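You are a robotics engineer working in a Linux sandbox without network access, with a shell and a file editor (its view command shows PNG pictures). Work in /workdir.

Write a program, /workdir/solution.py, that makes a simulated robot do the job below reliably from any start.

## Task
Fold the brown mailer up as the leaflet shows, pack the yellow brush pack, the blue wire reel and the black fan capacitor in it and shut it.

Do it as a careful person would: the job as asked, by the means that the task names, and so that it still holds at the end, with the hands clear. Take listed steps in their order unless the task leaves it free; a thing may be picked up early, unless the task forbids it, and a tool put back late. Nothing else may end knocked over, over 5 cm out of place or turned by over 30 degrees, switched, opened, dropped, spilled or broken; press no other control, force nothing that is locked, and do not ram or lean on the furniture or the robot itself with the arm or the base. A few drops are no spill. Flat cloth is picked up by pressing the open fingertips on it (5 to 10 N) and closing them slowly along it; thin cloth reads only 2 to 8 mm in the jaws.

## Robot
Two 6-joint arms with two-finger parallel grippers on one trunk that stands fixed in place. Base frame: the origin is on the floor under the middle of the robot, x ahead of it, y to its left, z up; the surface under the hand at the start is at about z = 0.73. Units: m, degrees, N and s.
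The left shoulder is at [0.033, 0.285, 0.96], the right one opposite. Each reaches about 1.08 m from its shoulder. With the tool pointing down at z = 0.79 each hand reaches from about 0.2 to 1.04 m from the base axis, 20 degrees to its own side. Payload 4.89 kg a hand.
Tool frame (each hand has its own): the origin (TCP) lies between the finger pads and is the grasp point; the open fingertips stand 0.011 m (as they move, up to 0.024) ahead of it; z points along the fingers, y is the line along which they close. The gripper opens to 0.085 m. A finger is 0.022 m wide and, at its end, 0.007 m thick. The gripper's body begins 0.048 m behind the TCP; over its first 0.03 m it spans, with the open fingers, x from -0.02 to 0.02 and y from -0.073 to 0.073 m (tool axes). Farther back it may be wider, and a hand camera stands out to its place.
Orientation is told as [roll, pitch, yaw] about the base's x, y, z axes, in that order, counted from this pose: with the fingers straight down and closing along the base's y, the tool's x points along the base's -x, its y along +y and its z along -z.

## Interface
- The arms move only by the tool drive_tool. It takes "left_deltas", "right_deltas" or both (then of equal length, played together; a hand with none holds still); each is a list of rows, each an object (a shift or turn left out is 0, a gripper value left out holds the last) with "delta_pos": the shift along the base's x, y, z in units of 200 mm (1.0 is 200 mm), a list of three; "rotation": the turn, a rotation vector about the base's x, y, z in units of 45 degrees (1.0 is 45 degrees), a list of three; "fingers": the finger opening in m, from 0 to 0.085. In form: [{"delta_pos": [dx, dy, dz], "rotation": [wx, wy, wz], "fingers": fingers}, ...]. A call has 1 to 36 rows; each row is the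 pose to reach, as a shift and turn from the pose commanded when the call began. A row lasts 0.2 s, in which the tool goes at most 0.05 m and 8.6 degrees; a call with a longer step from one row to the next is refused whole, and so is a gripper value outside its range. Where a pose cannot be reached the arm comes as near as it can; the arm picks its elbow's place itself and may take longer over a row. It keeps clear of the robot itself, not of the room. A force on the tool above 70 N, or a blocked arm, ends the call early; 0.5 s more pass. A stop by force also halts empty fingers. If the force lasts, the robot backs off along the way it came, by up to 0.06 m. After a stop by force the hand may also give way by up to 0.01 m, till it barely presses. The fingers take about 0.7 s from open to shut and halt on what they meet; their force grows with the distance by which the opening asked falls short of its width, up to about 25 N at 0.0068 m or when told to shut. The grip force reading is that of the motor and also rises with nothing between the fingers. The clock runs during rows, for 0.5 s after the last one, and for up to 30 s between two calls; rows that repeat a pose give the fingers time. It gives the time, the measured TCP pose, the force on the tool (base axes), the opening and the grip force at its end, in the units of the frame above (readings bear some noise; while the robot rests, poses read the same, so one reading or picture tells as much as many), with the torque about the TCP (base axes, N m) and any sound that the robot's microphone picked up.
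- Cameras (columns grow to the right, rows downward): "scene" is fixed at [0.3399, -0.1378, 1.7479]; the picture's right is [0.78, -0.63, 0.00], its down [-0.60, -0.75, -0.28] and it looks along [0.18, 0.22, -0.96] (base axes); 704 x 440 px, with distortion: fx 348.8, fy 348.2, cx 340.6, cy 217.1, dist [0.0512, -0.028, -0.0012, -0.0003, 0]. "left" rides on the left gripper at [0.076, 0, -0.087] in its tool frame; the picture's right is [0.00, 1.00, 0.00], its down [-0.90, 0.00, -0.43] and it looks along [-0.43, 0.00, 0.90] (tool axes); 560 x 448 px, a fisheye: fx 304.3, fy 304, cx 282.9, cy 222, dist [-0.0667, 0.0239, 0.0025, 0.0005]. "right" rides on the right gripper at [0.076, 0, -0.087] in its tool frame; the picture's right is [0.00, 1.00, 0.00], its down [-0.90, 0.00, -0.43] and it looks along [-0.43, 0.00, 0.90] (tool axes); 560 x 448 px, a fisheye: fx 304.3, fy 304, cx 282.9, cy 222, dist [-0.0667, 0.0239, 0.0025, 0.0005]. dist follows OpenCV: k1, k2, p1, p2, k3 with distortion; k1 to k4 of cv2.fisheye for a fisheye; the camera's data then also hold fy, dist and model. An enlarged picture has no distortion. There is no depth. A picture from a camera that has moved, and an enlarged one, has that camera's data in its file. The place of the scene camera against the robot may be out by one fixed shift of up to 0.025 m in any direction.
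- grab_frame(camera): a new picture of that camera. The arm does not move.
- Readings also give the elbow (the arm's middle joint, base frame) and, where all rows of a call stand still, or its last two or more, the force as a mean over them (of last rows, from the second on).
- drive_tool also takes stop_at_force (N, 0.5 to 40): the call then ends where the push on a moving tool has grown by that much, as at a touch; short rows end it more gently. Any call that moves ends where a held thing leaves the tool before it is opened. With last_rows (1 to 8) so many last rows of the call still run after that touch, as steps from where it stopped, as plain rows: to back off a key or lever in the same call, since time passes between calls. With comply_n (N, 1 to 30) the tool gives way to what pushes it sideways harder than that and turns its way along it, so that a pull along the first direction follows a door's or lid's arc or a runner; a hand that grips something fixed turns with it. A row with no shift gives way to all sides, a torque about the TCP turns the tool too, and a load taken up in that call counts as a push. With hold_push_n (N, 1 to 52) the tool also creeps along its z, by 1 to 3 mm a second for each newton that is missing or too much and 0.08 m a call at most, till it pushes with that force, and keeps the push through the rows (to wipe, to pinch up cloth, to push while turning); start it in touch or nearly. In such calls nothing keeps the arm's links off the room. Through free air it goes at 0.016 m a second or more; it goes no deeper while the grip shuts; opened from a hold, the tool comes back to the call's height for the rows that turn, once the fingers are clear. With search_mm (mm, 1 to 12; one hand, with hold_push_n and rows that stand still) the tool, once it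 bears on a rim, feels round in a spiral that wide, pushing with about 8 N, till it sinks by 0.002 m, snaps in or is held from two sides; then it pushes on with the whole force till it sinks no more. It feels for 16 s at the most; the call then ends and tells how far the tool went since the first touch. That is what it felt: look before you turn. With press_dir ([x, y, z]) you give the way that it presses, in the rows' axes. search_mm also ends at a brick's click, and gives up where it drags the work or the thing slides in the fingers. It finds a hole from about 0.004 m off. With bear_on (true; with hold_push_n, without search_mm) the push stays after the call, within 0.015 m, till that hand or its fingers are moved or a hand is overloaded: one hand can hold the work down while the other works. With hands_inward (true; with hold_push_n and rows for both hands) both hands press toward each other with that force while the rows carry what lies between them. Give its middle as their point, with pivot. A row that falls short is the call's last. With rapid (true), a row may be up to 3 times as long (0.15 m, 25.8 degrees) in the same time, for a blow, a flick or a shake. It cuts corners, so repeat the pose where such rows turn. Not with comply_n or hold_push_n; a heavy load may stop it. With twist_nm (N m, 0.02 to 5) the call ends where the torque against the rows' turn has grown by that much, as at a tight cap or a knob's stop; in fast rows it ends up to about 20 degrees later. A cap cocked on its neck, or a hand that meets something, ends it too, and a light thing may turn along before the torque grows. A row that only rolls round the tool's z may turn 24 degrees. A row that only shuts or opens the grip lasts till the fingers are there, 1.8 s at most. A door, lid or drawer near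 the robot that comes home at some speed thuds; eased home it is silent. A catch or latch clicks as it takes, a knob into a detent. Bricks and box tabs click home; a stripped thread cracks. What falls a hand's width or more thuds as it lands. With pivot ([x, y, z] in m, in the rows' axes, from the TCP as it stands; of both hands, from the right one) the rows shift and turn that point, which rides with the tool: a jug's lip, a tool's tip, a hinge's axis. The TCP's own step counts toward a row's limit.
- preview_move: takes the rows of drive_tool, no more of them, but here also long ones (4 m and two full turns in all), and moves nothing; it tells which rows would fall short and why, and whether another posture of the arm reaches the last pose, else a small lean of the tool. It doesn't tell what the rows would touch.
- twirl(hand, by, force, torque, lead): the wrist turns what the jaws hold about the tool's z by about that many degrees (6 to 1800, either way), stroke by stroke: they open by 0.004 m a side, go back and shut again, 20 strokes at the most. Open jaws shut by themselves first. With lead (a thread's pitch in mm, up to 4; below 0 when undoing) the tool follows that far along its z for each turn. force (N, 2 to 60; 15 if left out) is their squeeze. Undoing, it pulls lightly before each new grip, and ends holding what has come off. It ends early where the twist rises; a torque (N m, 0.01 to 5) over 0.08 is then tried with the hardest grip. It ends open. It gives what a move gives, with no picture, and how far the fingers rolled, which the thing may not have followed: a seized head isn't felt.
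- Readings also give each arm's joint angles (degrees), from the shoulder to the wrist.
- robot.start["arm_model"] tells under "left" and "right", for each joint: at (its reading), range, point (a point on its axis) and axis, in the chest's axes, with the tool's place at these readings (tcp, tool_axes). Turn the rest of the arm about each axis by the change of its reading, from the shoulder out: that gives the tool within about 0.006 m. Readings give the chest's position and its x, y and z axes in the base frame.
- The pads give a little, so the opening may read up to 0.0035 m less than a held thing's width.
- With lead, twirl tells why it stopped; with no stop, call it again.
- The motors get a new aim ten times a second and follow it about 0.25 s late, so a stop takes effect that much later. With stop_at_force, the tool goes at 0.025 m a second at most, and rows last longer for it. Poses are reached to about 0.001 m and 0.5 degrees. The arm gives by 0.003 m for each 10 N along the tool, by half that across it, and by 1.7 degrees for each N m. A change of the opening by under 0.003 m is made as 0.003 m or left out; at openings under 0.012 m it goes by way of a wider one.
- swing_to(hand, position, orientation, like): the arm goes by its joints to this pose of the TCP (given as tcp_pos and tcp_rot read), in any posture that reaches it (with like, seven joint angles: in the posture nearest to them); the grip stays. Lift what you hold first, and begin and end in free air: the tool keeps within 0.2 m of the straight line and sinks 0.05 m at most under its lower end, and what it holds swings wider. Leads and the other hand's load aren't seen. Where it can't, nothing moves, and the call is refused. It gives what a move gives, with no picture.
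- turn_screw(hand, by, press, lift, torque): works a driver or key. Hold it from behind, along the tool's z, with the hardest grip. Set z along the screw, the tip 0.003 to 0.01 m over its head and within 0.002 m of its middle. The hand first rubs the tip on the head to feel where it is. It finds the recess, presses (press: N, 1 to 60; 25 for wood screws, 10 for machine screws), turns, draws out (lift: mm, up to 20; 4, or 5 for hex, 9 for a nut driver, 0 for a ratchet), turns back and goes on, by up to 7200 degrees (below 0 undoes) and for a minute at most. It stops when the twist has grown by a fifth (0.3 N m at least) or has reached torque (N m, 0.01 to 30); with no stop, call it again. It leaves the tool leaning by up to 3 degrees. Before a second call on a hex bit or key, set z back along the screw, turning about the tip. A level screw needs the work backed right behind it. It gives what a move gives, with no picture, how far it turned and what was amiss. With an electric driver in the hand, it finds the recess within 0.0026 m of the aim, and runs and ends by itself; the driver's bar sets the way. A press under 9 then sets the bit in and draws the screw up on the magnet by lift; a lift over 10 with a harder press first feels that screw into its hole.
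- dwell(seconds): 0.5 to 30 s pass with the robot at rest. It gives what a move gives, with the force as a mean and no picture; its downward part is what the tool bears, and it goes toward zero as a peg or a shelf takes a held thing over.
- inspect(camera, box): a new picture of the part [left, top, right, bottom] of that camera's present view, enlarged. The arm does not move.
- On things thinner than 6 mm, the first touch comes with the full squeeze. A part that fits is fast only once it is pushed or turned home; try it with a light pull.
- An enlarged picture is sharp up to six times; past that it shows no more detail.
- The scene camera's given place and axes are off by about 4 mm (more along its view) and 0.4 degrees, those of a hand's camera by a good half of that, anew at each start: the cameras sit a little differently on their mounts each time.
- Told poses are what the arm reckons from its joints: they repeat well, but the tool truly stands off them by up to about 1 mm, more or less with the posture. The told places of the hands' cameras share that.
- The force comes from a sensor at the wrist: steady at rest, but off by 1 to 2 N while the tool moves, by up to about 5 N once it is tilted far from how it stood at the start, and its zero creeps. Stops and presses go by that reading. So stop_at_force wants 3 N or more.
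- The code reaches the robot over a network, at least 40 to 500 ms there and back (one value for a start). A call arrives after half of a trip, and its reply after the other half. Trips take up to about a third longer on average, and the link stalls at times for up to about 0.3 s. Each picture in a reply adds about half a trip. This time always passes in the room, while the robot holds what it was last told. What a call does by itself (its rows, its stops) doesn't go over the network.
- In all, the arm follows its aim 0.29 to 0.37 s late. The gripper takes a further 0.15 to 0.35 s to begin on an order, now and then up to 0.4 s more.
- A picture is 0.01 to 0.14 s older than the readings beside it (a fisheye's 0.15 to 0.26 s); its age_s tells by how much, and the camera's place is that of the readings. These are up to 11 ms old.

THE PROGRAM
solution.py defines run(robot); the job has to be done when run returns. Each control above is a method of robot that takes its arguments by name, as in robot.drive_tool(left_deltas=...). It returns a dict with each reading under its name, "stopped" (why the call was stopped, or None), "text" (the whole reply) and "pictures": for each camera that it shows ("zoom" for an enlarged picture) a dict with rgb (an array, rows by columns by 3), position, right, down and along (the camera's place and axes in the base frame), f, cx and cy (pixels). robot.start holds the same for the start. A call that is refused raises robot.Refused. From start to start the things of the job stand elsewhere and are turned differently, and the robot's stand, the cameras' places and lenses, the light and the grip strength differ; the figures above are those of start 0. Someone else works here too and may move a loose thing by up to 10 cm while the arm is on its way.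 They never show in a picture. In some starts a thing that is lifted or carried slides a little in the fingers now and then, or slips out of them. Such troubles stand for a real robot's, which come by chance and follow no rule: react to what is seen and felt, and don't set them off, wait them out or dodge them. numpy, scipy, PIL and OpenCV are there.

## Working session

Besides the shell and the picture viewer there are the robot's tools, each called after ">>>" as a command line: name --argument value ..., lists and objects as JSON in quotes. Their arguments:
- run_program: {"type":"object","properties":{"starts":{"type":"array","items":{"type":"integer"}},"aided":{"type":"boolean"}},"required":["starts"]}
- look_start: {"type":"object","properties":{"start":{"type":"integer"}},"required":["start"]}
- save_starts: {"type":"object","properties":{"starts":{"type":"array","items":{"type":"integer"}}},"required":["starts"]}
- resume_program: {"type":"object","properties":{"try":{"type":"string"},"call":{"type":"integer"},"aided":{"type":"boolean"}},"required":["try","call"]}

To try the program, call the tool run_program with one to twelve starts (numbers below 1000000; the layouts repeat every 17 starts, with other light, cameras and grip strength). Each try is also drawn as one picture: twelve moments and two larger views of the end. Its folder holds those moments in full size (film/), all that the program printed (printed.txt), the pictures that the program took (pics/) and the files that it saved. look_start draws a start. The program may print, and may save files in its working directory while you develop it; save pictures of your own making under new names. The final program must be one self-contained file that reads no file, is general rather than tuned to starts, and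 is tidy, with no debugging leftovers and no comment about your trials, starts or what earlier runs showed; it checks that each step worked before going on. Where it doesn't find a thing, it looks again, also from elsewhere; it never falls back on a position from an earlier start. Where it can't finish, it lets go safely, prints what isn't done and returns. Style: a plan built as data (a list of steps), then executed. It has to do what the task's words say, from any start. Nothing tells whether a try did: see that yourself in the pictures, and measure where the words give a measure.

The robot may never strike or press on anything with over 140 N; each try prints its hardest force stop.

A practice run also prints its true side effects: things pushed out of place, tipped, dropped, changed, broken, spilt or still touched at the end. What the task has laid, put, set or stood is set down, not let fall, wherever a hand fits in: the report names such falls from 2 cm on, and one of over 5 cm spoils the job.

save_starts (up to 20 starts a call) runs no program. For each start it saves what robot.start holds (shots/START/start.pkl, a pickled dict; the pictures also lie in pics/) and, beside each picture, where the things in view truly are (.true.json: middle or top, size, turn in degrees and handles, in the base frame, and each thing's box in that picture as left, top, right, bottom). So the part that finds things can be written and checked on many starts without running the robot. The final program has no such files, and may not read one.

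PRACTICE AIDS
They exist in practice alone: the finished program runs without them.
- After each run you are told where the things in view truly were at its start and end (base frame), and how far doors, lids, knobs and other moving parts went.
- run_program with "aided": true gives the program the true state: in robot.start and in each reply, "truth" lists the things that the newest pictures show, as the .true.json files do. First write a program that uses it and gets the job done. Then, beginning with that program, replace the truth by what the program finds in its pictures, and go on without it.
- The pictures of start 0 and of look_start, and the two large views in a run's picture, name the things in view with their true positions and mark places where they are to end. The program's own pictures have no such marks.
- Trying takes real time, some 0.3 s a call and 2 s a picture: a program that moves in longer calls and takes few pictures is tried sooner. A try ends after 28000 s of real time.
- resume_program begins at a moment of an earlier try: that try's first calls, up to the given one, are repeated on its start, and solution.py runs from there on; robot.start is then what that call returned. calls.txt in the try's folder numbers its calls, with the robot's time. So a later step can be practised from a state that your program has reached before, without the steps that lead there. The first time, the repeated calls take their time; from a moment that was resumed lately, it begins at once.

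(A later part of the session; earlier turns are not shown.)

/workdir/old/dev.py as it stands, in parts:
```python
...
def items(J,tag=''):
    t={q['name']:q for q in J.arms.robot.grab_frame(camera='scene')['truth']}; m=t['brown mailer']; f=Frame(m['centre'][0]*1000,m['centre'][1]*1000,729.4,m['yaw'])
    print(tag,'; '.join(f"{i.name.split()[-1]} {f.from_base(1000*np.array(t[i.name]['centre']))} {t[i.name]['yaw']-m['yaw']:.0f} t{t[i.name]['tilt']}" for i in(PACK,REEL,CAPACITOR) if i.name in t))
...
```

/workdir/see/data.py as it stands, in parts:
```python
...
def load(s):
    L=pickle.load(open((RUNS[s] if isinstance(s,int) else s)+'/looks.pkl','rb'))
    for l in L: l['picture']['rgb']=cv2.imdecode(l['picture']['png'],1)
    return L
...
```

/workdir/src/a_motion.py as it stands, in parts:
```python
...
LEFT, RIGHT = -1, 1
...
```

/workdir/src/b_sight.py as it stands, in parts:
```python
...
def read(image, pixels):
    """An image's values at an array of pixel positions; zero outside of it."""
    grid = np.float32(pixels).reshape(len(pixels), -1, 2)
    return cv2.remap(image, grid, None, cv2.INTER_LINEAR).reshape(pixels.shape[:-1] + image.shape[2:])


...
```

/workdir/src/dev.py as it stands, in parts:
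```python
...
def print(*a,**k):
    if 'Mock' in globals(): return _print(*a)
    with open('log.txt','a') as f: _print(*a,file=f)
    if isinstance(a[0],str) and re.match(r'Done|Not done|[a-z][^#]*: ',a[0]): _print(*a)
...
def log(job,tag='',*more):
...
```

```bash
cd /workdir; grep -A200 "ROLL DOWN THE RIGHT" runs/039_start126/log.txt | cut -c1-1500 | head -40; ls runs/039_start126 runs/039_start126/film
```

```text
381 #169 ROLL DOWN THE RIGHT INNER WALL:  | 527 11 -90  
      ~ 0.84 0 tuck-5.1 lw-4.1 rw-4.9
   HARD clock: 395.2 | left_tcp_pos: [0.5328, 0.1606, 0.8423] | left_tcp_rot: [-54.8, -0.4, 0.2] | left_contact_force: [1.6, 5.5, 1.6] | left_wrist_torque: [0.21, 0.03, -0.11] | left_gripper_width: 0.0632 | left_finger_force: 0.2 | left_joint angles: [-9.0, 24.0, 0.0, 127.8, 140.0, 36.1, -15.0] | left_elbow: [0.232, 0.4401, 1.3481] | right_tcp_pos: [0.5233, -0.1064, 0.773] | right_tcp_rot: [2.9, -7.9, -1.6] | right_contact_force: [-1.5, -6.7, 3.0] | right_wrist_torque: [0.77, -0.01, 0.02] | right_gripper_width: 0.01 | right_finger_force: 33.7 | right_joint angles: [20.4, 28.8, 0.0, 119.7, 156.9, 90.3, 21.7] | right_elbow: [0.2489, -0.3421, 1.3322] | left joints allow a turn about the tool's z of: [160.0, -180.0] | chest position: [-0.0, -0.0001, 0.9601] | chest axes: [[1.0, -0.0004, -0.0001], [0.0004, 1.0, -0.0001], [0.0001, 0.0001, 1.0]] | stops so far: 1, the hardest at 87 N | stopped in row 20 (left hand): the force on the tool passed its limit at 87 N (the readings are from after the stop); the commanded pose is now the measured one 
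   BEFORE clock: 390.7 | left_tcp_pos: [0.517, 0.3063, 0.9415] | left_tcp_rot: [-48.0, -0.1, 0.0] | left_contact_force: [1.3, -0.4, 2.0] | left_mean force: [1.5, -0.36, 1.63] | left_wrist_torque: [0.21, 0.07, -0.16] | left_gripper_width: 0.02 | left_finger_force: 0.1 | left_joint angles: [-25.2, 5.3, 0.0, 122.0, 102.0, 47.7, -35.1] | left_elbow: [0.098, 0.4298, 1.3829] | right_tcp_pos: [0.5225, -0.0891, 0.7734] | right_tcp_rot: [0.1, -7.9, -0.2] | right_contact_force: [-1.0, 0.2, -0.4] | right_mean force: [-1.01, 0.22, -0.07] | right_wrist_torque: [-0.01, -0.2, 0.04] | right_gripper_width: 0.0096 | right_finger_force: 33.9 | right_joint angles: [23.3, 29.9, 0.0, 117.0, 154.1, 93.0, 23.3] | right_elbow: [0.2519, -0.33, 1.329] | right joints allow a turn about the tool's z of: [150.0, -190.0] | chest position: [-0.0, -0.0, 0.9601] | chest axes: [[1.0, 0.0, 0.0], [0.0, 1.0, 0.0], [0.0, 0.0, 1.0]]
roll down the left inner wall: a move did not reach its end (stopped in row 20 (left hand): the force on the tool passed its limit at 87 N (the readings are from after the stop); the commanded pose is now the measured one)
395 #173 TROUBLE: lbe=90 lo=72 lt=-5 li=-5 | 529 -4 -91 L[-6 2 2] R[7 -1 3] 
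    ! stopped in row 20 (left hand): the force on the tool passed its limit at 87 N (the readings are from after the stop)
406 #180 ROLL DOWN THE LEFT INNER WALL: lid=3 lt=-1 li=1 | 528 -4 -91  
      ~ 0.84 0 tuck-5.1 lw-4.6 li-4.8 rw-4.9
roll down the left inner wall: the left outer wall rests at 45 degrees
406 #180 TROUBLE:  | 528 -4 -91  
   HARD clock: 420.4 | left_tcp_pos: [0.5356, 0.1493, 0.8433] | left_tcp_rot: [-52.0, -0.7, -0.2] | left_contact_force: [1.2, 9.8, 2.9] | left_wrist_torque: [-0.11, 0.1, -0.18] | left_gripper_width: 0.0624 | left_finger_force: 0.1 | left_joint angles: [-6.7, 23.9, 0.0, 127.0, 143.0, 38.4, -11.0] | left_elbow: [0.232, 0.4328, 1.3488] | right_tcp_pos: [0.5241, -0.1196, 0.773] | right_tcp_rot: [1.9, -7.8, -1.6] | right_contact_force: [-1.5, -10.3, 3.1] | right_wrist_torque: [1.13, -0.14, -0.08] | right_gripper_width: 0.0104 | right_finger_force: 33.4 | right_joint angles: [19.4, 28.4, 0.0, 120.4, 156.7, 91.0, 20.8] | right_elbow: [0.2481, -0.347, 1.3339] | left joints allow a turn about the tool's z of: [160.0, -180.0] | chest position: [-0.0, -0.0002, 0.9601] | chest axes: [[1.0, -0.0004, 0.0], [0.0004, 1.0, 0.0001], [0.0, -0.0001, 1.0]] | stops so far: 2, the hardest at 90 N | stopped in row 20 (left hand): the force on the tool passed its limit at 90 N (the readings are from after the stop); the commanded pose is now the measured one 
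   BEFORE clock: 416.0 | left_tcp_pos: [0.521, 0.2827, 0.9491] | left_tcp_rot: [-46.1, 0.1, -0.4] | left_contact_force: [0.8, -0.6, 1.8] | left_mean force: [0.62, -0.82, 1.72] | left_wrist_torque: [0.23, 0.04, -0.09] | left_gripper_width: 0.0208 | left_finger_force: 0.1 | left_joint angles: [-21.4, 4.6, 0.0, 121.5, 104.9, 48.0, -29.9] | left_elbow: [0.0938, 0.426, 1.384] | right_tcp_pos: [0.5237, -0.1018, 0.7735] | right_tcp_rot: [-1.0, -7.8, -0.3] | right_contact_force: [-0.6, 0.3, 1.0] | right_mean force: [-0.65, 0.19, 0.69] | right_wrist_torque: [0.23, -0.17, -0.06] | right_gripper_width: 0.0096 | right_finger_force: 33.7 | right_joint angles: [22.4, 29.4, 0.0, 117.6, 153.9, 93.9, 22.5] | right_elbow: [0.2499, -0.3339, 1.33] | right joints allow a turn about the tool's z of: [150.0, -190.0] | chest position: [-0.0, -0.0, 0.9601] | chest axes: [[1.0, 0.0, 0.0], [0.0, 1.0, 0.0], [0.0, 0.0, 1.0]] | stops so far: 1, the hardest at 87 N
roll down the left inner wall: a move did not reach its end (stopped in row 20 (left hand): the force on the tool passed its limit at 90 N (the readings are from after the stop); the commanded pose is now the measured one)
420 #184 TROUBLE: lt=-7 li=-5 ri=90 lw=2 | 530 -17 -91 L[-10  1  3] R[10 -1 3] 
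    ! stopped in row 20 (left hand): the force on the tool passed its limit at 90 N (the readings are from after the stop)
430 #191 ROLL DOWN THE LEFT INNER WALL: lt=-2 li=1 rt=90 | 529 -17 -91 R[2 0 -1] 
      ~ 0.83 0 tuck-5.1 lw-5.5 rw-4.9
roll down the left inner wall: the left outer wall rests at 43 degrees
430 #191 TROUBLE:  | 529 -17 -91 R[2 0 -1] 
   HARD clock: 445.1 | left_tcp_pos: [0.5353, 0.1366, 0.8435] | left_tcp_rot: [-50.2, -0.2, -0.4] | left_contact_force: [1.4, -0.3, 1.4] | left_wrist_torque: [0.24, 0.04, -0.17] | left_gripper_width: 0.0592 | left_finger_force: 0.0 | left_joint angles: [-4.4, 24.0, 0.0, 126.2, 144.6, 40.1, -7.5] | left_elbow: [0.2329, 0.4261, 1.348] | right_tcp_pos: [0.5253, -0.1305, 0.7731] | right_tcp_rot: [0.4, -8.1, -1.1] | right_contact_force: [-0.2, -0.9, 1.6] | right_wrist_torque: [0.24, -0.09, 0.09] | right_gripper_width: 0.0096 | right_finger_force: 34.1 | right_joint angles: [18.8, 28.1, 0.0, 120.8, 156.7, 92.4, 19.7] | right_elbow: [0.2471, -0.3491, 1.3349] | left joints allow a turn about the tool's z of: [160.0, -180.0] | chest position: [-0.0001, -0.0, 0.9601] | chest axes: [[1.0, -0.0004, 0.0001], [0.0004, 1.0, -0.0002], [-0.0001, 0.0002, 1.0]] | stops so far: 3, the hardest at 90 N | stopped in row 20 (left hand): the force on the tool passed its limit at 73 N (the readings are from after the stop); the commanded pose is now the measured one 
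   BEFORE clock: 440.6 | left_tcp_pos: [0.5217, 0.2745, 0.9444] | left_tcp_rot: [-45.8, 0.1, -0.7] | left_contact_force: [1.3, -1.0, 1.3] | left_mean force: [1.25, -1.01, 1.43] | left_wrist_torque: [0.22, 0.07, -0.15] | left_gripper_width: 0.02 | left_finger_force: 0.0 | left_joint angles: [-20.2, 5.1, 0.0, 121.8, 106.8, 48.0, -28.7] | left_elbow: [0.098, 0.4272, 1.3828] | right_tcp_pos: [0.5251, -0.115, 0.774] | right_tcp_rot: [-1.2, -8.1, -0.3] | right_contact_force: [-0.2, -0.6, 0.1] | right_mean force: [0.08, -0.4, 0.2] | right_wrist_torque: [0.34, -0.2, -0.03] | right_gripper_width: 0.0096 | right_finger_force: 33.7 | right_joint angles: [21.1, 28.8, 0.0, 118.8, 154.7, 94.0, 21.3] | right_elbow: [0.249, -0.3401, 1.332] | right joints allow a turn about the tool's z of: [150.0, -190.0] | chest position: [-0.0, -0.0, 0.9601] | chest axes: [[1.0, 0.0, 0.0], [0.0, 1.0, 0.0], [0.0, 0.0, 1.0]] | stops so far: 2, the hardest at 90 N
roll down the left inner wall: a move did not reach its end (stopped in row 20 (left hand): the force on the tool passed its limit at 73 N (the readings are from after the stop); the commanded pose is now the measured one)
445 #195 TROUBLE: lt=3 ri=92 lw=14 | 531 -30 -91  
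    ! stopped in row 20 (left hand): the force on the tool passed its limit at 73 N (the readings are from after the stop)
454 #201 ROLL DOWN THE LEFT INNER WALL: lid=-11 rt=88 | 531 -31 -91 R[3 0 -1] 
      ~ 0.86 0 lid+3.9 tuck-4.4 li-5.6
roll down the left inner wall: the left outer wall rests at 47 degrees
454 #201 TROUBLE:  | 531 -31 -91 R[3 0 -1] 
Not done: roll down the left inner wall; slide the box back from the table's edge; pack the yellow brush pack; pack the blue wire reel; pack the black fan capacitor; fold the right wing; fold the left wing; fold the tuck; shut the lid
runs/039_start126:
calls.txt
film
film.png
log.txt
looks.pkl
pics
printed.txt
solution.py

runs/039_start126/film:
00_0s.png
01_27s.png
02_53s.png
03_79s.png
04_99s.png
05_129s.png
06_159s.png
07_206s.png
08_246s.png
09_308s.png
10_365s.png
11_454s.png
```

```bash
cd /workdir; for d in runs/037* runs/039*; do echo "$d $(grep -h 'back wall over' $d/log.txt | cut -d'|' -f1 | cut -d: -f2|tr '\n' ' ') >> $(grep -h 'RAISE THE BACK' $d/log.txt | cut -d: -f2|tr '\n' ' ') $(grep -h 'pushed' $d/log.txt | cut -d'|' -f1 | cut -d: -f2 | tr '\n' ';')"; done; ls rep; grep -B12 -m1 "ROLL DOWN THE RIGHT" runs/039_start126/log.txt | cut -c1-200
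```

```text
runs/037_start110  lid=18 lbe=-2   >>  lid=6 | 482 0 -88     lbe=93 rt=72 ri=11 ; lbe=90 lo=54 ri=86 ; lfe=88 lo=59 lt=1 li=1 ; lfe=88 lo=58 lt=2 li=1 ;
runs/037_start111  lid=17 lbe=-2   >>  lid=6 | 580 -1 -91     lbe=92 rt=69 ri=12 ; lo=90 lt=70 li=12 ;
runs/037_start112  lid=17 lbe=-2   >>  lid=5 | 532 1 -88     lbe=94 rt=69 ri=12 ; lbe=92 lo=90 lt=70 li=11 ;
runs/037_start113  lid=17 lbe=-2   >>  lid=6 | 628 1 -91     rt=70 ri=12 ; lbe=90 lo=90 lt=70 li=11 ;
runs/037_start114  lid=17 lbe=-2   >>  lid=5 | 477 2 -89 R[-1 -2 2]    lbe=92 rt=69 ri=12 ; lo=90 lt=70 li=11 ;
runs/037_start115  lid=17 lbe=-2   >>  lid=5 | 578 2 -91 L[-3 1 1] R[2 -2 0]    lbe=93 rt=70 ri=11 ; lbe=91 lo=90 lt=69 li=10 ;
runs/037_start116  lid=17 tuck=2 lbe=-2   >>  lid=6 | 581 52 -89     rt=68 ri=12 ; lbe=90 lo=90 lt=72 li=11 ;
runs/037_start117  lid=18 lbe=-2   >>  lid=6 | 432 -1 -88     lbe=92 rt=72 ri=10 ; ri=56 ; lbe=90 lo=55 ri=86 ; lfe=88 lo=57 lt=2 li=1 ; lfe=88 lo=54 lt=2 li=1 ;
runs/039_start118  lid=17 lbe=-2   >>  lid=5 | 576 -8 -90     lbe=92 rt=71 ri=10 ; lo=90 lt=73 li=10 ;
runs/039_start119  lid=17 lbe=-2   >>  lid=6 | 479 4 -90 L[-2 -1 -2]    rt=68 ri=12 ; lbe=90 lo=90 lt=70 li=11 ri=88 ;
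runs/039_start120  lid=17 lbe=-2   >>  lid=6 | 625 1 -90     lbe=93 rt=68 ri=12 ; lo=90 lt=69 li=11 ;
runs/039_start121  lid=17 lbe=-2   >>  lid=6 | 424 73 -89     rt=70 ri=11 ; lo=90 lt=70 li=11 ;
runs/039_start122  lid=17 lbe=-2   >>  lid=6 | 479 51 -91 L[0 1 3]    rt=70 ri=10 ; lo=90 lt=72 li=10 ;
runs/039_start123  lid=17 lbe=-2   >>  lid=6 | 427 45 -90     rt=69 ri=12 ; lbe=91 lo=90 lt=24 li=10 ri=89 lw=143 ; lbe=89 lo=87 lt=59 li=36 lw=87 ;
runs/039_start124  lid=18 lbe=-2   >>  lid=6 | 577 2 -90     rt=68 ri=12 ; lo=90 lt=70 li=11 ;
runs/039_start125  lid=17 lbe=-2   >>  lid=6 | 527 82 -90 R[2 -1 0]    rt=70 ri=11 ; lo=90 lt=71 li=10 ;
runs/039_start126  lid=17 lbe=-2   >>  lid=5 | 526 7 -90     lbe=92 rt=71 ri=10 ;
runs/039_start127  lid=17 lbe=-2   >>  lid=5 | 475 1 -90     rfe=98 rbe=93 rt=66 ri=22 ; rfe=89 ro=85 ; ro=85 ;
runs/039_start134  lid=17 lbe=-2   >>  lid=6 | 432 1 -89     lbe=92 rt=68 ri=12 ; lbe=90 lo=90 lt=71 li=11 ;
full.py
h.py
ik.py
mock.py
t1.py
t10.py
t11.py
t12.py
t13.py
t14.py
t15.py
t2.py
t3.py
t4.py
t5.py
t6.py
t7.py
t8.py
t9.py
318 #136 outer wall up: ro=90 rt=9 ri=8 | 525 8 -89 L[-2 -2 15] R[4 -1 1] 
326 #141 RAISE THE RIGHT OUTER WALL: F=88 rt=1 ri=1 | 524 8 -89  
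      ~ 0.87 0 y+1.8
341 #149 back wall held 25 1.6: B=86 | 524 8 -89 L[1 -3 12] R[3 0 0] 
348 #151 pushed: lbe=92 rt=71 ri=10 | 524 9 -90 L[2 -3 11] R[4 -1 3] 
350 #152 rolled: rt=100 ri=13 | 525 11 -91 L[1 -2 10] R[2 0 4] 
354 #154 rolled: ri=48 | 525 11 -91 L[1 -4 12] R[0 1 4] 
    ! stopped in row 7 (right hand): the held thing left the tool
359 #156 squeezed tip[98.8  0.9 10.2] w9.6: rt=71 ri=109 | 526 11 -90 L[2 -3 10] R[-3 1 2] 
362 #157 latched: rt=81 ri=99 | 526 11 -90 L[1 -3 10] 
    ! heard: click, click
376 #165 seated tip[97.9 -9.9 75.3] w0.0: B=91 rt=92 ri=88 | 527 11 -90 R[0 -8 27] 
381 #169 ROLL DOWN THE RIGHT INNER WALL:  | 527 11 -90  
```

```bash
cd /workdir; cut -c1-1200 runs/039_start127/log.txt | sed -n 12,50p
```

```text
      ~ 0.99 0 rfe+4.0
99 #47 dragged [-18.8  11.   -8.2]:  | 485 1 -89  
      ~ 0.98 0 rfe+3.9
115 #55 dragged [-4.1 -1.3 -1.5]:  | 481 -1 -90  
      ~ 0.98 0 rfe+3.9
119 #58 SLIDE THE BLANK TO THE TABLE'S EDGE:  | 481 -1 -90  
      ~ 0.98 0 rfe+3.9
129 #60 seesaw: F=-5 | 476 -1 -90 L[-1 -1 3] R[3 -2 2] 
146 #66 creased: F=0 B=22 | 476 0 -90 L[0 0 25] R[4 -2 2] 
161 #72 back wall over: lid=17 lbe=-2 | 475 1 -90 L[1 0 22] R[2 1 2] 
175 #77 RAISE THE BACK WALL: lid=5 | 475 1 -90  
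      ~ 0.95 0 rfe+3.8
   HARD clock: 190.7 | left_tcp_pos: [0.5006, 0.0765, 0.7444] | left_tcp_rot: [0.0, -4.8, 0.8] | left_contact_force: [-1.1, 0.1, 2.4] | left_wrist_torque: [0.05, -0.04, 0.0] | left_gripper_width: 0.0851 | left_finger_force: 1.7 | left_joint angles: [25.0, 32.8, 0.0, 117.1, 154.3, 92.1, 25.8] | left_elbow: [0.2661, 0.316, 1.3168] | right_tcp_pos: [0.4585, -0.0736, 0.7944] | right_tcp_rot: [-27.5, -0.1, 90.5] | right_contact_force: [-1.5, -1.1, 4.5] | right_wrist_torque: [0.07, 0.15, 0.01] | right_gripper_width: 0.029 | right_finger_force: 0.4 | right_joint angles: [32.9, 27.9, 0.0, 131.5, 183.1, 104.2, -60.6] | right_elbow: [0.223, -0.306, 1.3361] | right joints allow a turn about the tool's z of: [230.0, -110.0] | chest position: [0.0, 0.0, 0.96] | chest axes: [[1.0, 0.0, 0.0001], [0.0, 1.0, 0.0], [-0.0001, 0.0, 1.0]] | stops so far: 1, the hardest at 70 N | stopped in row 21 (left hand): the force on the tool passed its limit at 70 N (the readings are from after the stop); the commanded pose is now the measured one 
   BEFORE clock: 185.2 | left_tcp_pos: [0.4997, 0.0766, 0.7435] | left_tcp_rot: [-0.1, -5.1, 0.4] | left_contact_force: [-1.0, 0.8, 29.5] | left_wrist_torque: [0.1, 0.26, 0.03] | left_gripper_width: 0.0858 | left_finger_force: 3.3 | left_joint angles: [25.0, 32.9, 0.0, 117.4, 154.9, 92.1, 25.3] | left_elbow: [0.2661, 0.316, 1.3168] | right_tcp_pos: [0.3803, -0.0747, 0.738] | right_tcp_rot: [-34.9, -0.2, 90.3] | right_contact_force: [1.5, 0.3, -0.3] | right_wrist_torque: [-0.02, 0.17, -0.06] | right_gripper_width: 0.0851 | right_finger_force: 0.0 | right_joint angles: [42.0, 40.7, 0.0, 139.3, 207.6, 112.2, -53.8] | right_elbow: [0.2612, -0.229, 1.282] | left joints allow a turn about the tool's z of: [200.0, -150.0] | chest position: [-0.0006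, -0.0001, 0.9601] | chest axes: [[1.0, 0.0, 0.0005], [0.0, 1.0, 0.0001], [-0.0005, -0.0001, 1.0]]
raise the front wall: a move did not reach its end (stopped in row 21 (left hand): the force on the tool passed its limit at 70 N (the readings are from after the stop); the commanded pose is now the measured one)
191 #81 TROUBLE: F=139 B=75 lfe=-11 rfe=-11 | 479 1 -89 L[0 -1 2] R[1 -2 4] 
    ! stopped in row 21 (left hand): the force on the tool passed its limit at 70 N (the readings are from after the stop)
198 #86 RAISE THE FRONT WALL: F=77 lfe=-3 rfe=-3 | 499 4 -84   Rerr[-0.1 -0.5 -2.8]
      ~ 0.92 0 
213 #90 back ear over: rbe=155 | 499 4 -84 L[-1 0 29] 
230 #93 front ear over: B=72 rfe=152 rbe=91 | 499 4 -84 L[-1 0 28]  Rerr[ 1.1 -0.6 -2.5]
243 #98 TURN IN THE RIGHT EARS: rfe=89 | 499 4 -84   Rerr[ 0.5 -0.7 -3.1]
      ~ 0.87 0 
262 #104 back ear over: B=74 lbe=154 | 499 4 -84 R[-1 -1 29] 
279 #107 front ear over: F=74 lfe=152 lbe=91 | 499 4 -84 R[-1 -1 29] 
291 #112 TURN IN THE LEFT EARS: lfe=90 | 499 4 -84   Rerr[ 0.4 -0.4 -3.2]
      ~ 0.92 0 
303 #115 tilted tip[ 40.9 -42.9  78.8] w2.8: F=90 B=68 | 504 4 -84  
312 #119 outer wall up: lo=90 lt=7 li=6 | 500 2 -85 R[4 -2 11] 
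321 #124 RAISE THE LEFT OUTER WALL: F=78 lo=42 lt=1 li=1 | 499 3 -84   Rerr[ 0.5 -0.5 -2.8]
      ~ 0.90 0 
331 #127 tilted tip[-40.2 -42.3  80.3] w2.8: F=90 B=66 | 504 4 -85 R[3 -2 2] 
342 #132 outer wall up: ro=90 rt=8 ri=6 | 500 5 -84 L[-3 -2 15] R[4 -3 1] 
351 #137 RAISE THE RIGHT OUTER WALL: F=78 rt=1 ri=1 | 499 5 -84   Rerr[ 0.6 -0.3 -3.1]
      ~ 0.91 0 
372 #147 back wall held 24 1.0: B=87 | 500 5 -84 L[0 -3 12] R[3 -2 2] 
379 #149 pushed: rfe=98 rbe=93 rt=66 ri=22 | 499 5 -85 L[0 -3 12] R[5 -2 6] 
381 #150 rolled: rfe=94 rbe=91 rt=53 ri=70 | 499 5 -85 L[0 -3 12] R[2 -2 5] 
384 #151 rolled: rfe=89 rt=46 ri=101 | 499 5 -85 L[0 -3 11] R[-1 -2 10] 
```

```bash
cd /workdir; cat see/data.py; cat > see/s1.py <<'E'
import pickle,glob,collections,numpy as np,sys
SH={'front wall':'F','back wall':'B','lid':'lid','tuck':'tuck','left front ear':'lfe','right front ear':'rfe','left back ear':'lbe','right back ear':'rbe','left outer wall':'lo','left inner wall':'li','right outer wall':'ro','right inner wall':'ri','left wing':'lw','right wing':'rw'}
WANT={'RAISE THE BACK':['B','lid'],'RAISE THE FRONT':['F','B'],'TURN IN THE RIGHT':['rfe','rbe','F'],'TURN IN THE LEFT':['lfe','lbe','F','B'],'RAISE THE LEFT O':['lo','F'],'RAISE THE RIGHT O':['ro','F','B'],'ROLL DOWN THE RIGHT':['ro','ri','B','lid'],'ROLL DOWN THE LEFT':['lo','li','lid'],'PACK THE BLACK':['lid'],'FOLD THE RIGHT':['rw','lid'],'FOLD THE LEFT':['lw','rw','lid'],'FOLD THE TUCK':['tuck','lid'],'SHUT':['lid','tuck','lw','rw']}
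D=collections.defaultdict(list)
for pat in sys.argv[1:]:
  for d in sorted(glob.glob(f'/workdir/runs/{pat}*')):
    txt=open(d+'/log.txt').read()
    if 'Not done' in txt: continue
    for l in pickle.load(open(d+'/looks.pkl','rb')):
        for k,cs in WANT.items():
            if l.get('tag','').startswith(k) and 'state' in l:
                f={SH[c]:v for c,v in l['state']['folds'].items()}
                for c in cs: D[k,c].append(f[c])
for (k,c),v in D.items(): print(f'{k:22}{c:5} n={len(v)} min {min(v):.1f} med {np.median(v):.1f} max {max(v):.1f} sd {np.std(v):.1f}')
E
python3 see/s1.py 037 039; grep -h "lid=" runs/039_start118/log.txt runs/039_start121/log.txt| cut -c1-90
```

```text
import pickle,cv2,numpy as np,glob,os
RUNS={int(p.split('start')[1]):p for p in sorted(glob.glob('/workdir/runs/03[01]_start*'))}
def load(s):
    L=pickle.load(open((RUNS[s] if isinstance(s,int) else s)+'/looks.pkl','rb'))
    for l in L: l['picture']['rgb']=cv2.imdecode(l['picture']['png'],1)
    return L
def sheet(name,ims,cols,scale=1):
    ims=[cv2.resize(i,None,fx=scale,fy=scale,interpolation=cv2.INTER_AREA) if scale!=1 else i for i in ims]
    while len(ims)%cols: ims.append(np.zeros_like(ims[0]))
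    cv2.imwrite(name,np.vstack([np.hstack(ims[i:i+cols]) for i in range(0,len(ims),cols)])[...,::-1])
RAISE THE BACK        B     n=14 min 74.9 med 75.8 max 76.6 sd 0.4
RAISE THE BACK        lid   n=14 min 5.4 med 7.4 max 8.7 sd 0.9
RAISE THE FRONT       F     n=14 min 86.2 med 87.4 max 88.4 sd 0.6
RAISE THE FRONT       B     n=14 min 74.3 med 76.0 max 77.0 sd 0.7
TURN IN THE RIGHT     rfe   n=14 min 90.4 med 92.0 max 94.4 sd 1.2
TURN IN THE RIGHT     rbe   n=14 min 89.7 med 91.2 max 93.5 sd 1.0
TURN IN THE RIGHT     F     n=14 min 81.1 med 83.6 max 84.8 sd 0.9
TURN IN THE LEFT      lfe   n=14 min 90.0 med 92.1 max 93.6 sd 1.1
TURN IN THE LEFT      lbe   n=14 min 89.5 med 91.9 max 93.1 sd 1.0
TURN IN THE LEFT      F     n=14 min 81.9 med 83.9 max 84.7 sd 0.7
TURN IN THE LEFT      B     n=14 min 72.4 med 74.9 max 76.0 sd 0.9
RAISE THE LEFT O      lo    n=14 min 42.7 med 43.6 max 44.4 sd 0.5
RAISE THE LEFT O      F     n=14 min 86.8 med 88.2 max 88.8 sd 0.5
RAISE THE RIGHT O     ro    n=14 min 43.2 med 43.6 max 45.1 sd 0.5
RAISE THE RIGHT O     F     n=14 min 86.9 med 88.5 max 89.2 sd 0.7
RAISE THE RIGHT O     B     n=14 min 64.8 med 66.5 max 67.5 sd 0.7
ROLL DOWN THE RIGHT   ro    n=14 min 88.5 med 89.3 max 90.0 sd 0.4
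ROLL DOWN THE RIGHT   ri    n=14 min 89.6 med 90.0 max 90.3 sd 0.2
ROLL DOWN THE RIGHT   B     n=14 min 87.1 med 90.0 max 92.0 sd 1.3
ROLL DOWN THE RIGHT   lid   n=14 min 1.8 med 4.3 max 6.6 sd 1.5
ROLL DOWN THE LEFT    lo    n=14 min 87.7 med 88.5 max 91.7 sd 0.9
ROLL DOWN THE LEFT    li    n=14 min 89.5 med 90.0 max 90.8 sd 0.4
ROLL DOWN THE LEFT    lid   n=14 min 1.9 med 4.8 max 8.4 sd 1.7
PACK THE BLACK        lid   n=14 min 4.1 med 5.0 max 6.5 sd 0.6
FOLD THE RIGHT        rw    n=14 min 94.9 med 98.8 max 100.4 sd 1.4
FOLD THE RIGHT        lid   n=14 min 2.2 med 3.2 max 5.0 sd 0.7
FOLD THE LEFT         lw    n=14 min 95.8 med 98.2 max 99.7 sd 1.1
FOLD THE LEFT         rw    n=14 min 96.9 med 97.7 max 102.2 sd 1.4
FOLD THE LEFT         lid   n=14 min 1.8 med 3.3 max 5.2 sd 0.8
FOLD THE TUCK         tuck  n=14 min 42.2 med 46.7 max 53.1 sd 3.4
FOLD THE TUCK         lid   n=14 min -2.7 med -1.7 max 0.4 sd 0.7
SHUT                  lid   n=14 min 84.6 med 99.0 max 100.3 sd 4.2
SHUT                  tuck  n=14 min 89.3 med 90.0 max 90.0 sd 0.2
SHUT                  lw    n=14 min 96.4 med 98.3 max 100.0 sd 0.8
SHUT                  rw    n=14 min 96.5 med 98.1 max 101.9 sd 1.4
150 #71 back wall over: lid=17 lbe=-2 | 577 -8 -90 L[0 -2 22] 
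165 #76 RAISE THE BACK WALL: lid=5 | 576 -8 -90  
647 #266 wing over: lid=0 rt=90 rw=161 | 610 -6 -90 L[3 -1 31] R[2 -3 -1] 
661 #272 FOLD THE RIGHT WING: lid=2 rw=95 | 610 -5 -90  
683 #280 wing over: lid=0 lw=161 | 610 -5 -90 L[-2 -1 -2] R[2 2 33] 
697 #286 FOLD THE LEFT WING: lid=3 lw=95 | 610 -6 -90  
718 #295 tuck over: F=90 B=86 lid=-6 tuck=91 | 611 -6 -90 L[4 -3 32] R[-2 -4 1] 
727 #300 FOLD THE TUCK: lid=-1 tuck=46 | 610 -5 -90  
750 #309 entered: lid=64 tuck=108 | 610 -5 -90 L[3 -1 30] R[1 -3 2] 
756 #311 down: lid=89 tuck=90 | 610 -5 -90 L[3 -2 31] R[0 0 3] 
154 #65 back wall over: lid=17 lbe=-2 | 425 73 -89 L[-1 1 24] R[1 2 2] 
169 #70 RAISE THE BACK WALL: lid=6 | 424 73 -89  
644 #239 PACK THE BLACK FAN CAPACITOR: lid=4 | 500 73 -90  pack [-60.   9.  12.] 1 t0; ree
668 #247 wing over: lid=0 lt=95 rt=91 rw=165 | 500 74 -90 L[2 1 36] 
683 #253 FOLD THE RIGHT WING: lid=3 rw=98 | 499 74 -90 L[0 1 2] 
703 #259 wing over: lid=0 lw=164 | 499 74 -90 L[-2 0 3] R[0 0 32] 
719 #265 FOLD THE LEFT WING: lid=3 lw=96 | 499 72 -90  
744 #273 tuck over: F=90 B=86 lid=-7 tuck=92 | 500 71 -90 L[-2 3 8] R[-1 1 35] 
753 #278 FOLD THE TUCK: lid=-1 tuck=47 | 499 70 -91  
776 #285 entered: lid=63 tuck=114 | 499 70 -91 L[-2 -1 5] R[0 1 32] 
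782 #287 down: lid=90 tuck=90 | 499 70 -91 L[1 -1 2] R[0 1 32] 
```

```bash
cd /workdir; cat rep/full.py; sed -n 1,60p rep/mock.py | cut -c1-220; cat rep/t14.py | cut -c1-200; cat src/dev_true.py
```

```text
from h import *
import pickle
r=Mock(c=(0.56,0.05),yaw=-70,mu=0.8,xe=0.449,items={'yellow brush pack':((.60,-.26),(.04,.07,.016),-130),'blue wire reel':((.72,-.26),(.052,.052,.017),0),'black fan capacitor':((.66,.37),(.038,.055,.017),106)})
_r=r.report
r.report=lambda:'; '.join(x for x in ('; '+_r().replace(' | ','; | ')).split('; ') if re.search(r'palm|body|wrist|sidebox|camera|bracket|link|coupler|follower|gap|table',x))
try: run(r)
finally: pickle.dump((r.poses,r.marks),open('/tmp/poses.pkl','wb'))
"""My own replica of the mailer and the two hands, with a mock of the robot's interface."""
import numpy as np, mujoco, pickle, cv2
from scipy.spatial import ConvexHull
from scipy.spatial.transform import Rotation as Rot
R0=np.diag([-1.,1,-1]); TZ=0.7294
def rect(a,b,c,d): return [(a,c),(b,c),(b,d),(a,d)]
def mir(p,su=1,sv=1): return [(su*u,sv*v) for u,v in p]
EAR=[(100.8,135.2),(135,132.6),(160.2,119),(160.2,71),(156.5,67.4),(100.8,67.4)]
WING=[(93.3,140),(104,142),(114,146),(126,155),(140,169),(156.3,192),(156.3,233),(93.3,255)]
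TUCK=[(87.8,261.4),(87.8,308),(85,318.5),(77.3,326.2),(66.8,329)]; TUCK=TUCK+mir(TUCK,-1)[::-1]
P={'base':(None,None,None,rect(-103,103,-64,64),0),
 'front wall':('base',(0,-64),(-1,0),rect(-100.8,100.8,-137.1,-64),200),
 'back wall':('base',(0,64),(1,0),rect(-100.8,100.8,64,137.1),200),
 'lid':('back wall',(0,137.1),(1,0),rect(-93.3,93.3,137.1,261.4),186),
 'tuck flap':('lid',(0,261.4),(1,0),TUCK,175)}
for n,s in(('left',-1),('right',1)):
    P[n+' front ear']=('front wall',(s*99.8,0),(0,-s),mir(EAR,s,-1),68)
    P[n+' back ear']=('back wall',(s*99.8,0),(0,-s),mir(EAR,s),68)
    P[n+' outer wall']=('base',(s*103.3,0),(0,-s),mir(rect(103.3,176.4,-65.5,65.5),s),131)
    P[n+' wall top']=(n+' outer wall',(s*176.4,0),(0,-s),mir(rect(177.3,183,-61.7,61.7),s),123)
    P[n+' inner wall']=(n+' wall top',(s*183,0),(0,-s),mir(rect(183,253.3,-59.5,59.5),s),123)
    P[n+' lid wing']=('lid',(s*92.2,0),(0,-s),mir(WING,s),115)
def tip_ahead(w): return 0.011+np.sqrt(0.057**2-(0.0375-(0.0853-w)/2)**2)-0.043
def xml(items,mu,xe):
    meshes=[]
    def mesh(n,V): meshes.append(f'<mesh name="{n}" vertex="{" ".join("%.5f"%x for x in np.ravel(V)/1000)}"/>'); return f'type="mesh" mesh="{n}"'
    def panel(n):
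        par,piv,ax,out,L=P[n]; k=n.replace(' ','_')
        V=[(u,v,z) for u,v in out for z in(-1.5,1.5)]
        if len(out)==4 or n=='tuck flap':
            a=np.array(V); g=f'type="box" pos="{" ".join(map(str,(a.max(0)+a.min(0))/2000))}" size="{" ".join(map(str,np.ptp(a,axis=0)/2000))}"'
        else: g=mesh(k,V)
        j='<freejoint name="base"/>' if par is None else f'<joint name="{n}" pos="{piv[0]/1000} {piv[1]/1000} 0" axis="{ax[0]} {ax[1]} 0" range="-120 {125 if ("top" in n or "inner" in n) else 178}" armature="2e-5" dampin
        return f'<body name="{n}">{j}<geom name="{n}" {g} density="170" friction="0.4" contype="1" conaffinity="7"/>'+''.join(panel(c) for c in P if P[c][0]==n)+'</body>'
    def hand(h,ct):
        A=f'contype="{ct}" conaffinity="{9}" priority="1" mass="0.01"'
        s=f'<body name="{h}c" gravcomp="1"><freejoint name="{h}c"/><inertial pos="0 0 0" mass="1e4" diaginertia="1e3 1e3 1e3"/><body name="{h}" gravcomp="1"><inertial pos="0 0 0" mass="1" diaginertia=".01 .01 .01"/>'
        for i,k in enumerate((3000,1700,3200)): s+=f'<joint name="{h}s{i}" type="slide" axis="{" ".join(map(str,np.eye(3)[i]))}" stiffness="{k}" damping="120"/>'
        for i in range(3): s+=f'<joint name="{h}r{i}" axis="{" ".join(map(str,np.eye(3)[i]))}" stiffness="34" damping="1.5"/>'
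        s+=f'<geom name="{h} palm" {mesh(h+"palm",[(x*a,y*b,z) for a,b,z in((15,14,-50),(20,38,-62),(30,38,-100)) for x in(-1,1) for y in(-1,1)])} {A} friction="0.6"/>'
        s+=f'<geom name="{h} body" type="cylinder" pos="0 0 -0.17" size="0.04 0.07" {A} friction="0.6"/><geom name="{h} wrist" type="capsule" pos="0 0 -0.245" size="0.045 0.02" {A} friction="0.6"/>'
        s+=f'<geom name="{h} sidebox" type="box" pos="-0.04 0 -0.104" size="0.012 0.016 0.019" {A} friction="0.6"/><geom name="{h} camera" type="box" pos="0.08 0 -0.1" size="0.015 0.018 0.018" {A} friction="0.6"/><geom n
        for f,g in(('A',1),('B',-1)):
            s+=f'<body name="{h}{f}" gravcomp="1"><inertial pos="0 0 0" mass="0.1" diaginertia="1e-4 1e-4 1e-4"/><joint name="{h}{f}y" type="slide" axis="0 {g} 0" damping="20"/><joint name="{h}{f}z" type="slide" axis="0 
            s+=f'<geom name="{h} pad{f}" type="box" pos="0 {g*0.003} -0.01875" size="0.0095 0.003 0.01875" {A} friction="{mu}"/><geom name="{h} padw{f}" type="box" pos="0 {g*0.003} -0.02" size="0.011 0.0029 0.0175" {A} f
            s+=f'<geom name="{h} follower{f}" {mesh(h+"fol"+f,[(x,g*y,z) for x in(-7.5,7.5) for y,z in((6,-6),(12.5,-8),(30,-45),(28,-54),(6,-52))])} {A} friction="{mu}"/>'
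            s+=f'<body name="{h}{f}l" pos="0 {g*0.0075} -0.0445" gravcomp="1"><inertial pos="0 0 0" mass="0.01" diaginertia="1e-4 1e-4 1e-4"/><joint name="{h}{f}l" axis="{-g} 0 0" damping="0.5" armature="0.002"/><geom na
            s+=f'<body name="{h}{f}o" pos="0 {g*0.0255} -0.051" gravcomp="1"><inertial pos="0 0 0" mass="0.01" diaginertia="1e-4 1e-4 1e-4"/><joint name="{h}{f}o" axis="{-g} 0 0" damping="0.5" armature="0.002"/><geom nam
        return s+'</body></body>'
    body=panel('base')+hand('left',2)+hand('right',4)
    for n,(p,sz,yaw) in items.items():
        g=f'type="cylinder" size="{sz[0]/2} {sz[2]/2}"' if 'reel' in n else f'type="box" size="{sz[0]/2} {sz[1]/2} {sz[2]/2}"'
        body+=f'<body name="{n}" pos="{p[0]} {p[1]} {TZ+sz[2]/2}" euler="0 0 {yaw}"><freejoint/><geom name="{n}" {g} mass="0.035" friction="0.4" contype="1" conaffinity="7"/></body>'
    act=''.join(f'<position name="{h}{f}y" joint="{h}{f}y" kp="7000" forcerange="-25 25"/><position name="{h}{f}z" joint="{h}{f}z" kp="30000"/><position name="{h}{f}l" joint="{h}{f}l" kp="50"/><position name="{h}{f}o" jo
    eq=''.join(f'<joint joint1="{h}Ay" joint2="{h}By" solref="0.004 1" solimp="0.99 0.999 0.001"/>' for h in('left','right'))
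    ex=''.join(f'<exclude body1="{n} outer wall" body2="{n} inner wall"/>' for n in('left','right'))
    return f'''<mujoco><option timestep="0.001" integrator="implicitfast" cone="elliptic" impratio="30" noslip_iterations="3"/><default><geom solref="0.004 1" solimp="0.98 0.999 0.0005"/></default><asset>{"".join(meshes)
<worldbody><geom name="table" type="box" pos="{xe+0.4} 0 {TZ-0.02}" size="0.4 0.8 0.02" friction="0.38" contype="8" conaffinity="7"/>{body}</worldbody><actuator>{act}</actuator><equality>{eq}</equality><contact>{ex}</con
class Refused(Exception): pass
class Mock:
from h import *
import ik
def P(pose,f): return {HAND[h]:(lambda q:(q.p/1000,q.R))(f.place(mirrored(pose,h))) for h in HAND}
def path(a,b,n=8):
    return [Pose(a.p+(b.p-a.p)*k/n,turn(turn_between(a.R,b.R)*k/n)@a.R,0) for k in range(n+1)]
for name,L in [('old',tool((125,-60,385),60,(23,-13))),('a',tool((125,-110,375),60,(23,-20))),('b',tool((130,-110,350),70,(25,-22))),('c',tool((130,-115,340),80,(25,-24)))]:
    cam=L.p+L.R@vec(76,0,-87); look=L.R@vec(-.43,0,.9); print(name,'cam',cam,'looks at',cam-look*(cam[2]-60)/look[2])
    for x,y,yaw in ((425,0,-90),(425,90,-90),(640,0,-90),(474,119,-140),(700,-85,-31),(530,81,-31)):
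        f=Frame(x,y,729.4,yaw); ps=[P(q,f) for q in path(ASIDE,L)]
        print(' ',x,y,yaw,end=' '); ik.check(ps,[('go',len(ps)-1),('at',len(ps))][0:0]+[('at',len(ps))],ALL=True)
class Eyes:
    def __init__(s,robot):
        s.robot=robot; s.frame=Frame(580,0,730,-90); s.folds=dict.fromkeys(CREASES,0.0); s.spots={}; s.edge_yaw=-90; s.xe=None
    def view(s,name): return {t['name']:t for t in s.robot.grab_frame(camera=name)['truth']}
    def edge(s,y): return s.xe
    def follow(s,views,moved):
        t={}
        for v in views: t.update(v)
        m=t['brown mailer']
        s.frame=Frame(m['centre'][0]*1000,m['centre'][1]*1000,s.frame.origin[2],nearest_turn(m['yaw']))
        s.folds.update({n:t[TRUE_NAME[n]]['now'] for n in CREASES})
        for n in CREASES:
            if 'inner' in n: s.folds[n]=(s.folds[n]+t[TRUE_NAME[n].replace('inner wall','wall top')]['now'])/2
        return True
    def find_blank(s,views):
        s.xe=s.robot.r.xe; return s.follow(views,{})
    def lock(s,c): pass
    def find_edge(s,views): pass
    def find_item(s,item,views):
        for v in views:
            if item.name in v:
                m=v[item.name]; s.spots[item]=Frame(m['centre'][0]*1000,m['centre'][1]*1000,s.frame.origin[2],m['yaw']); return True
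        return False
```

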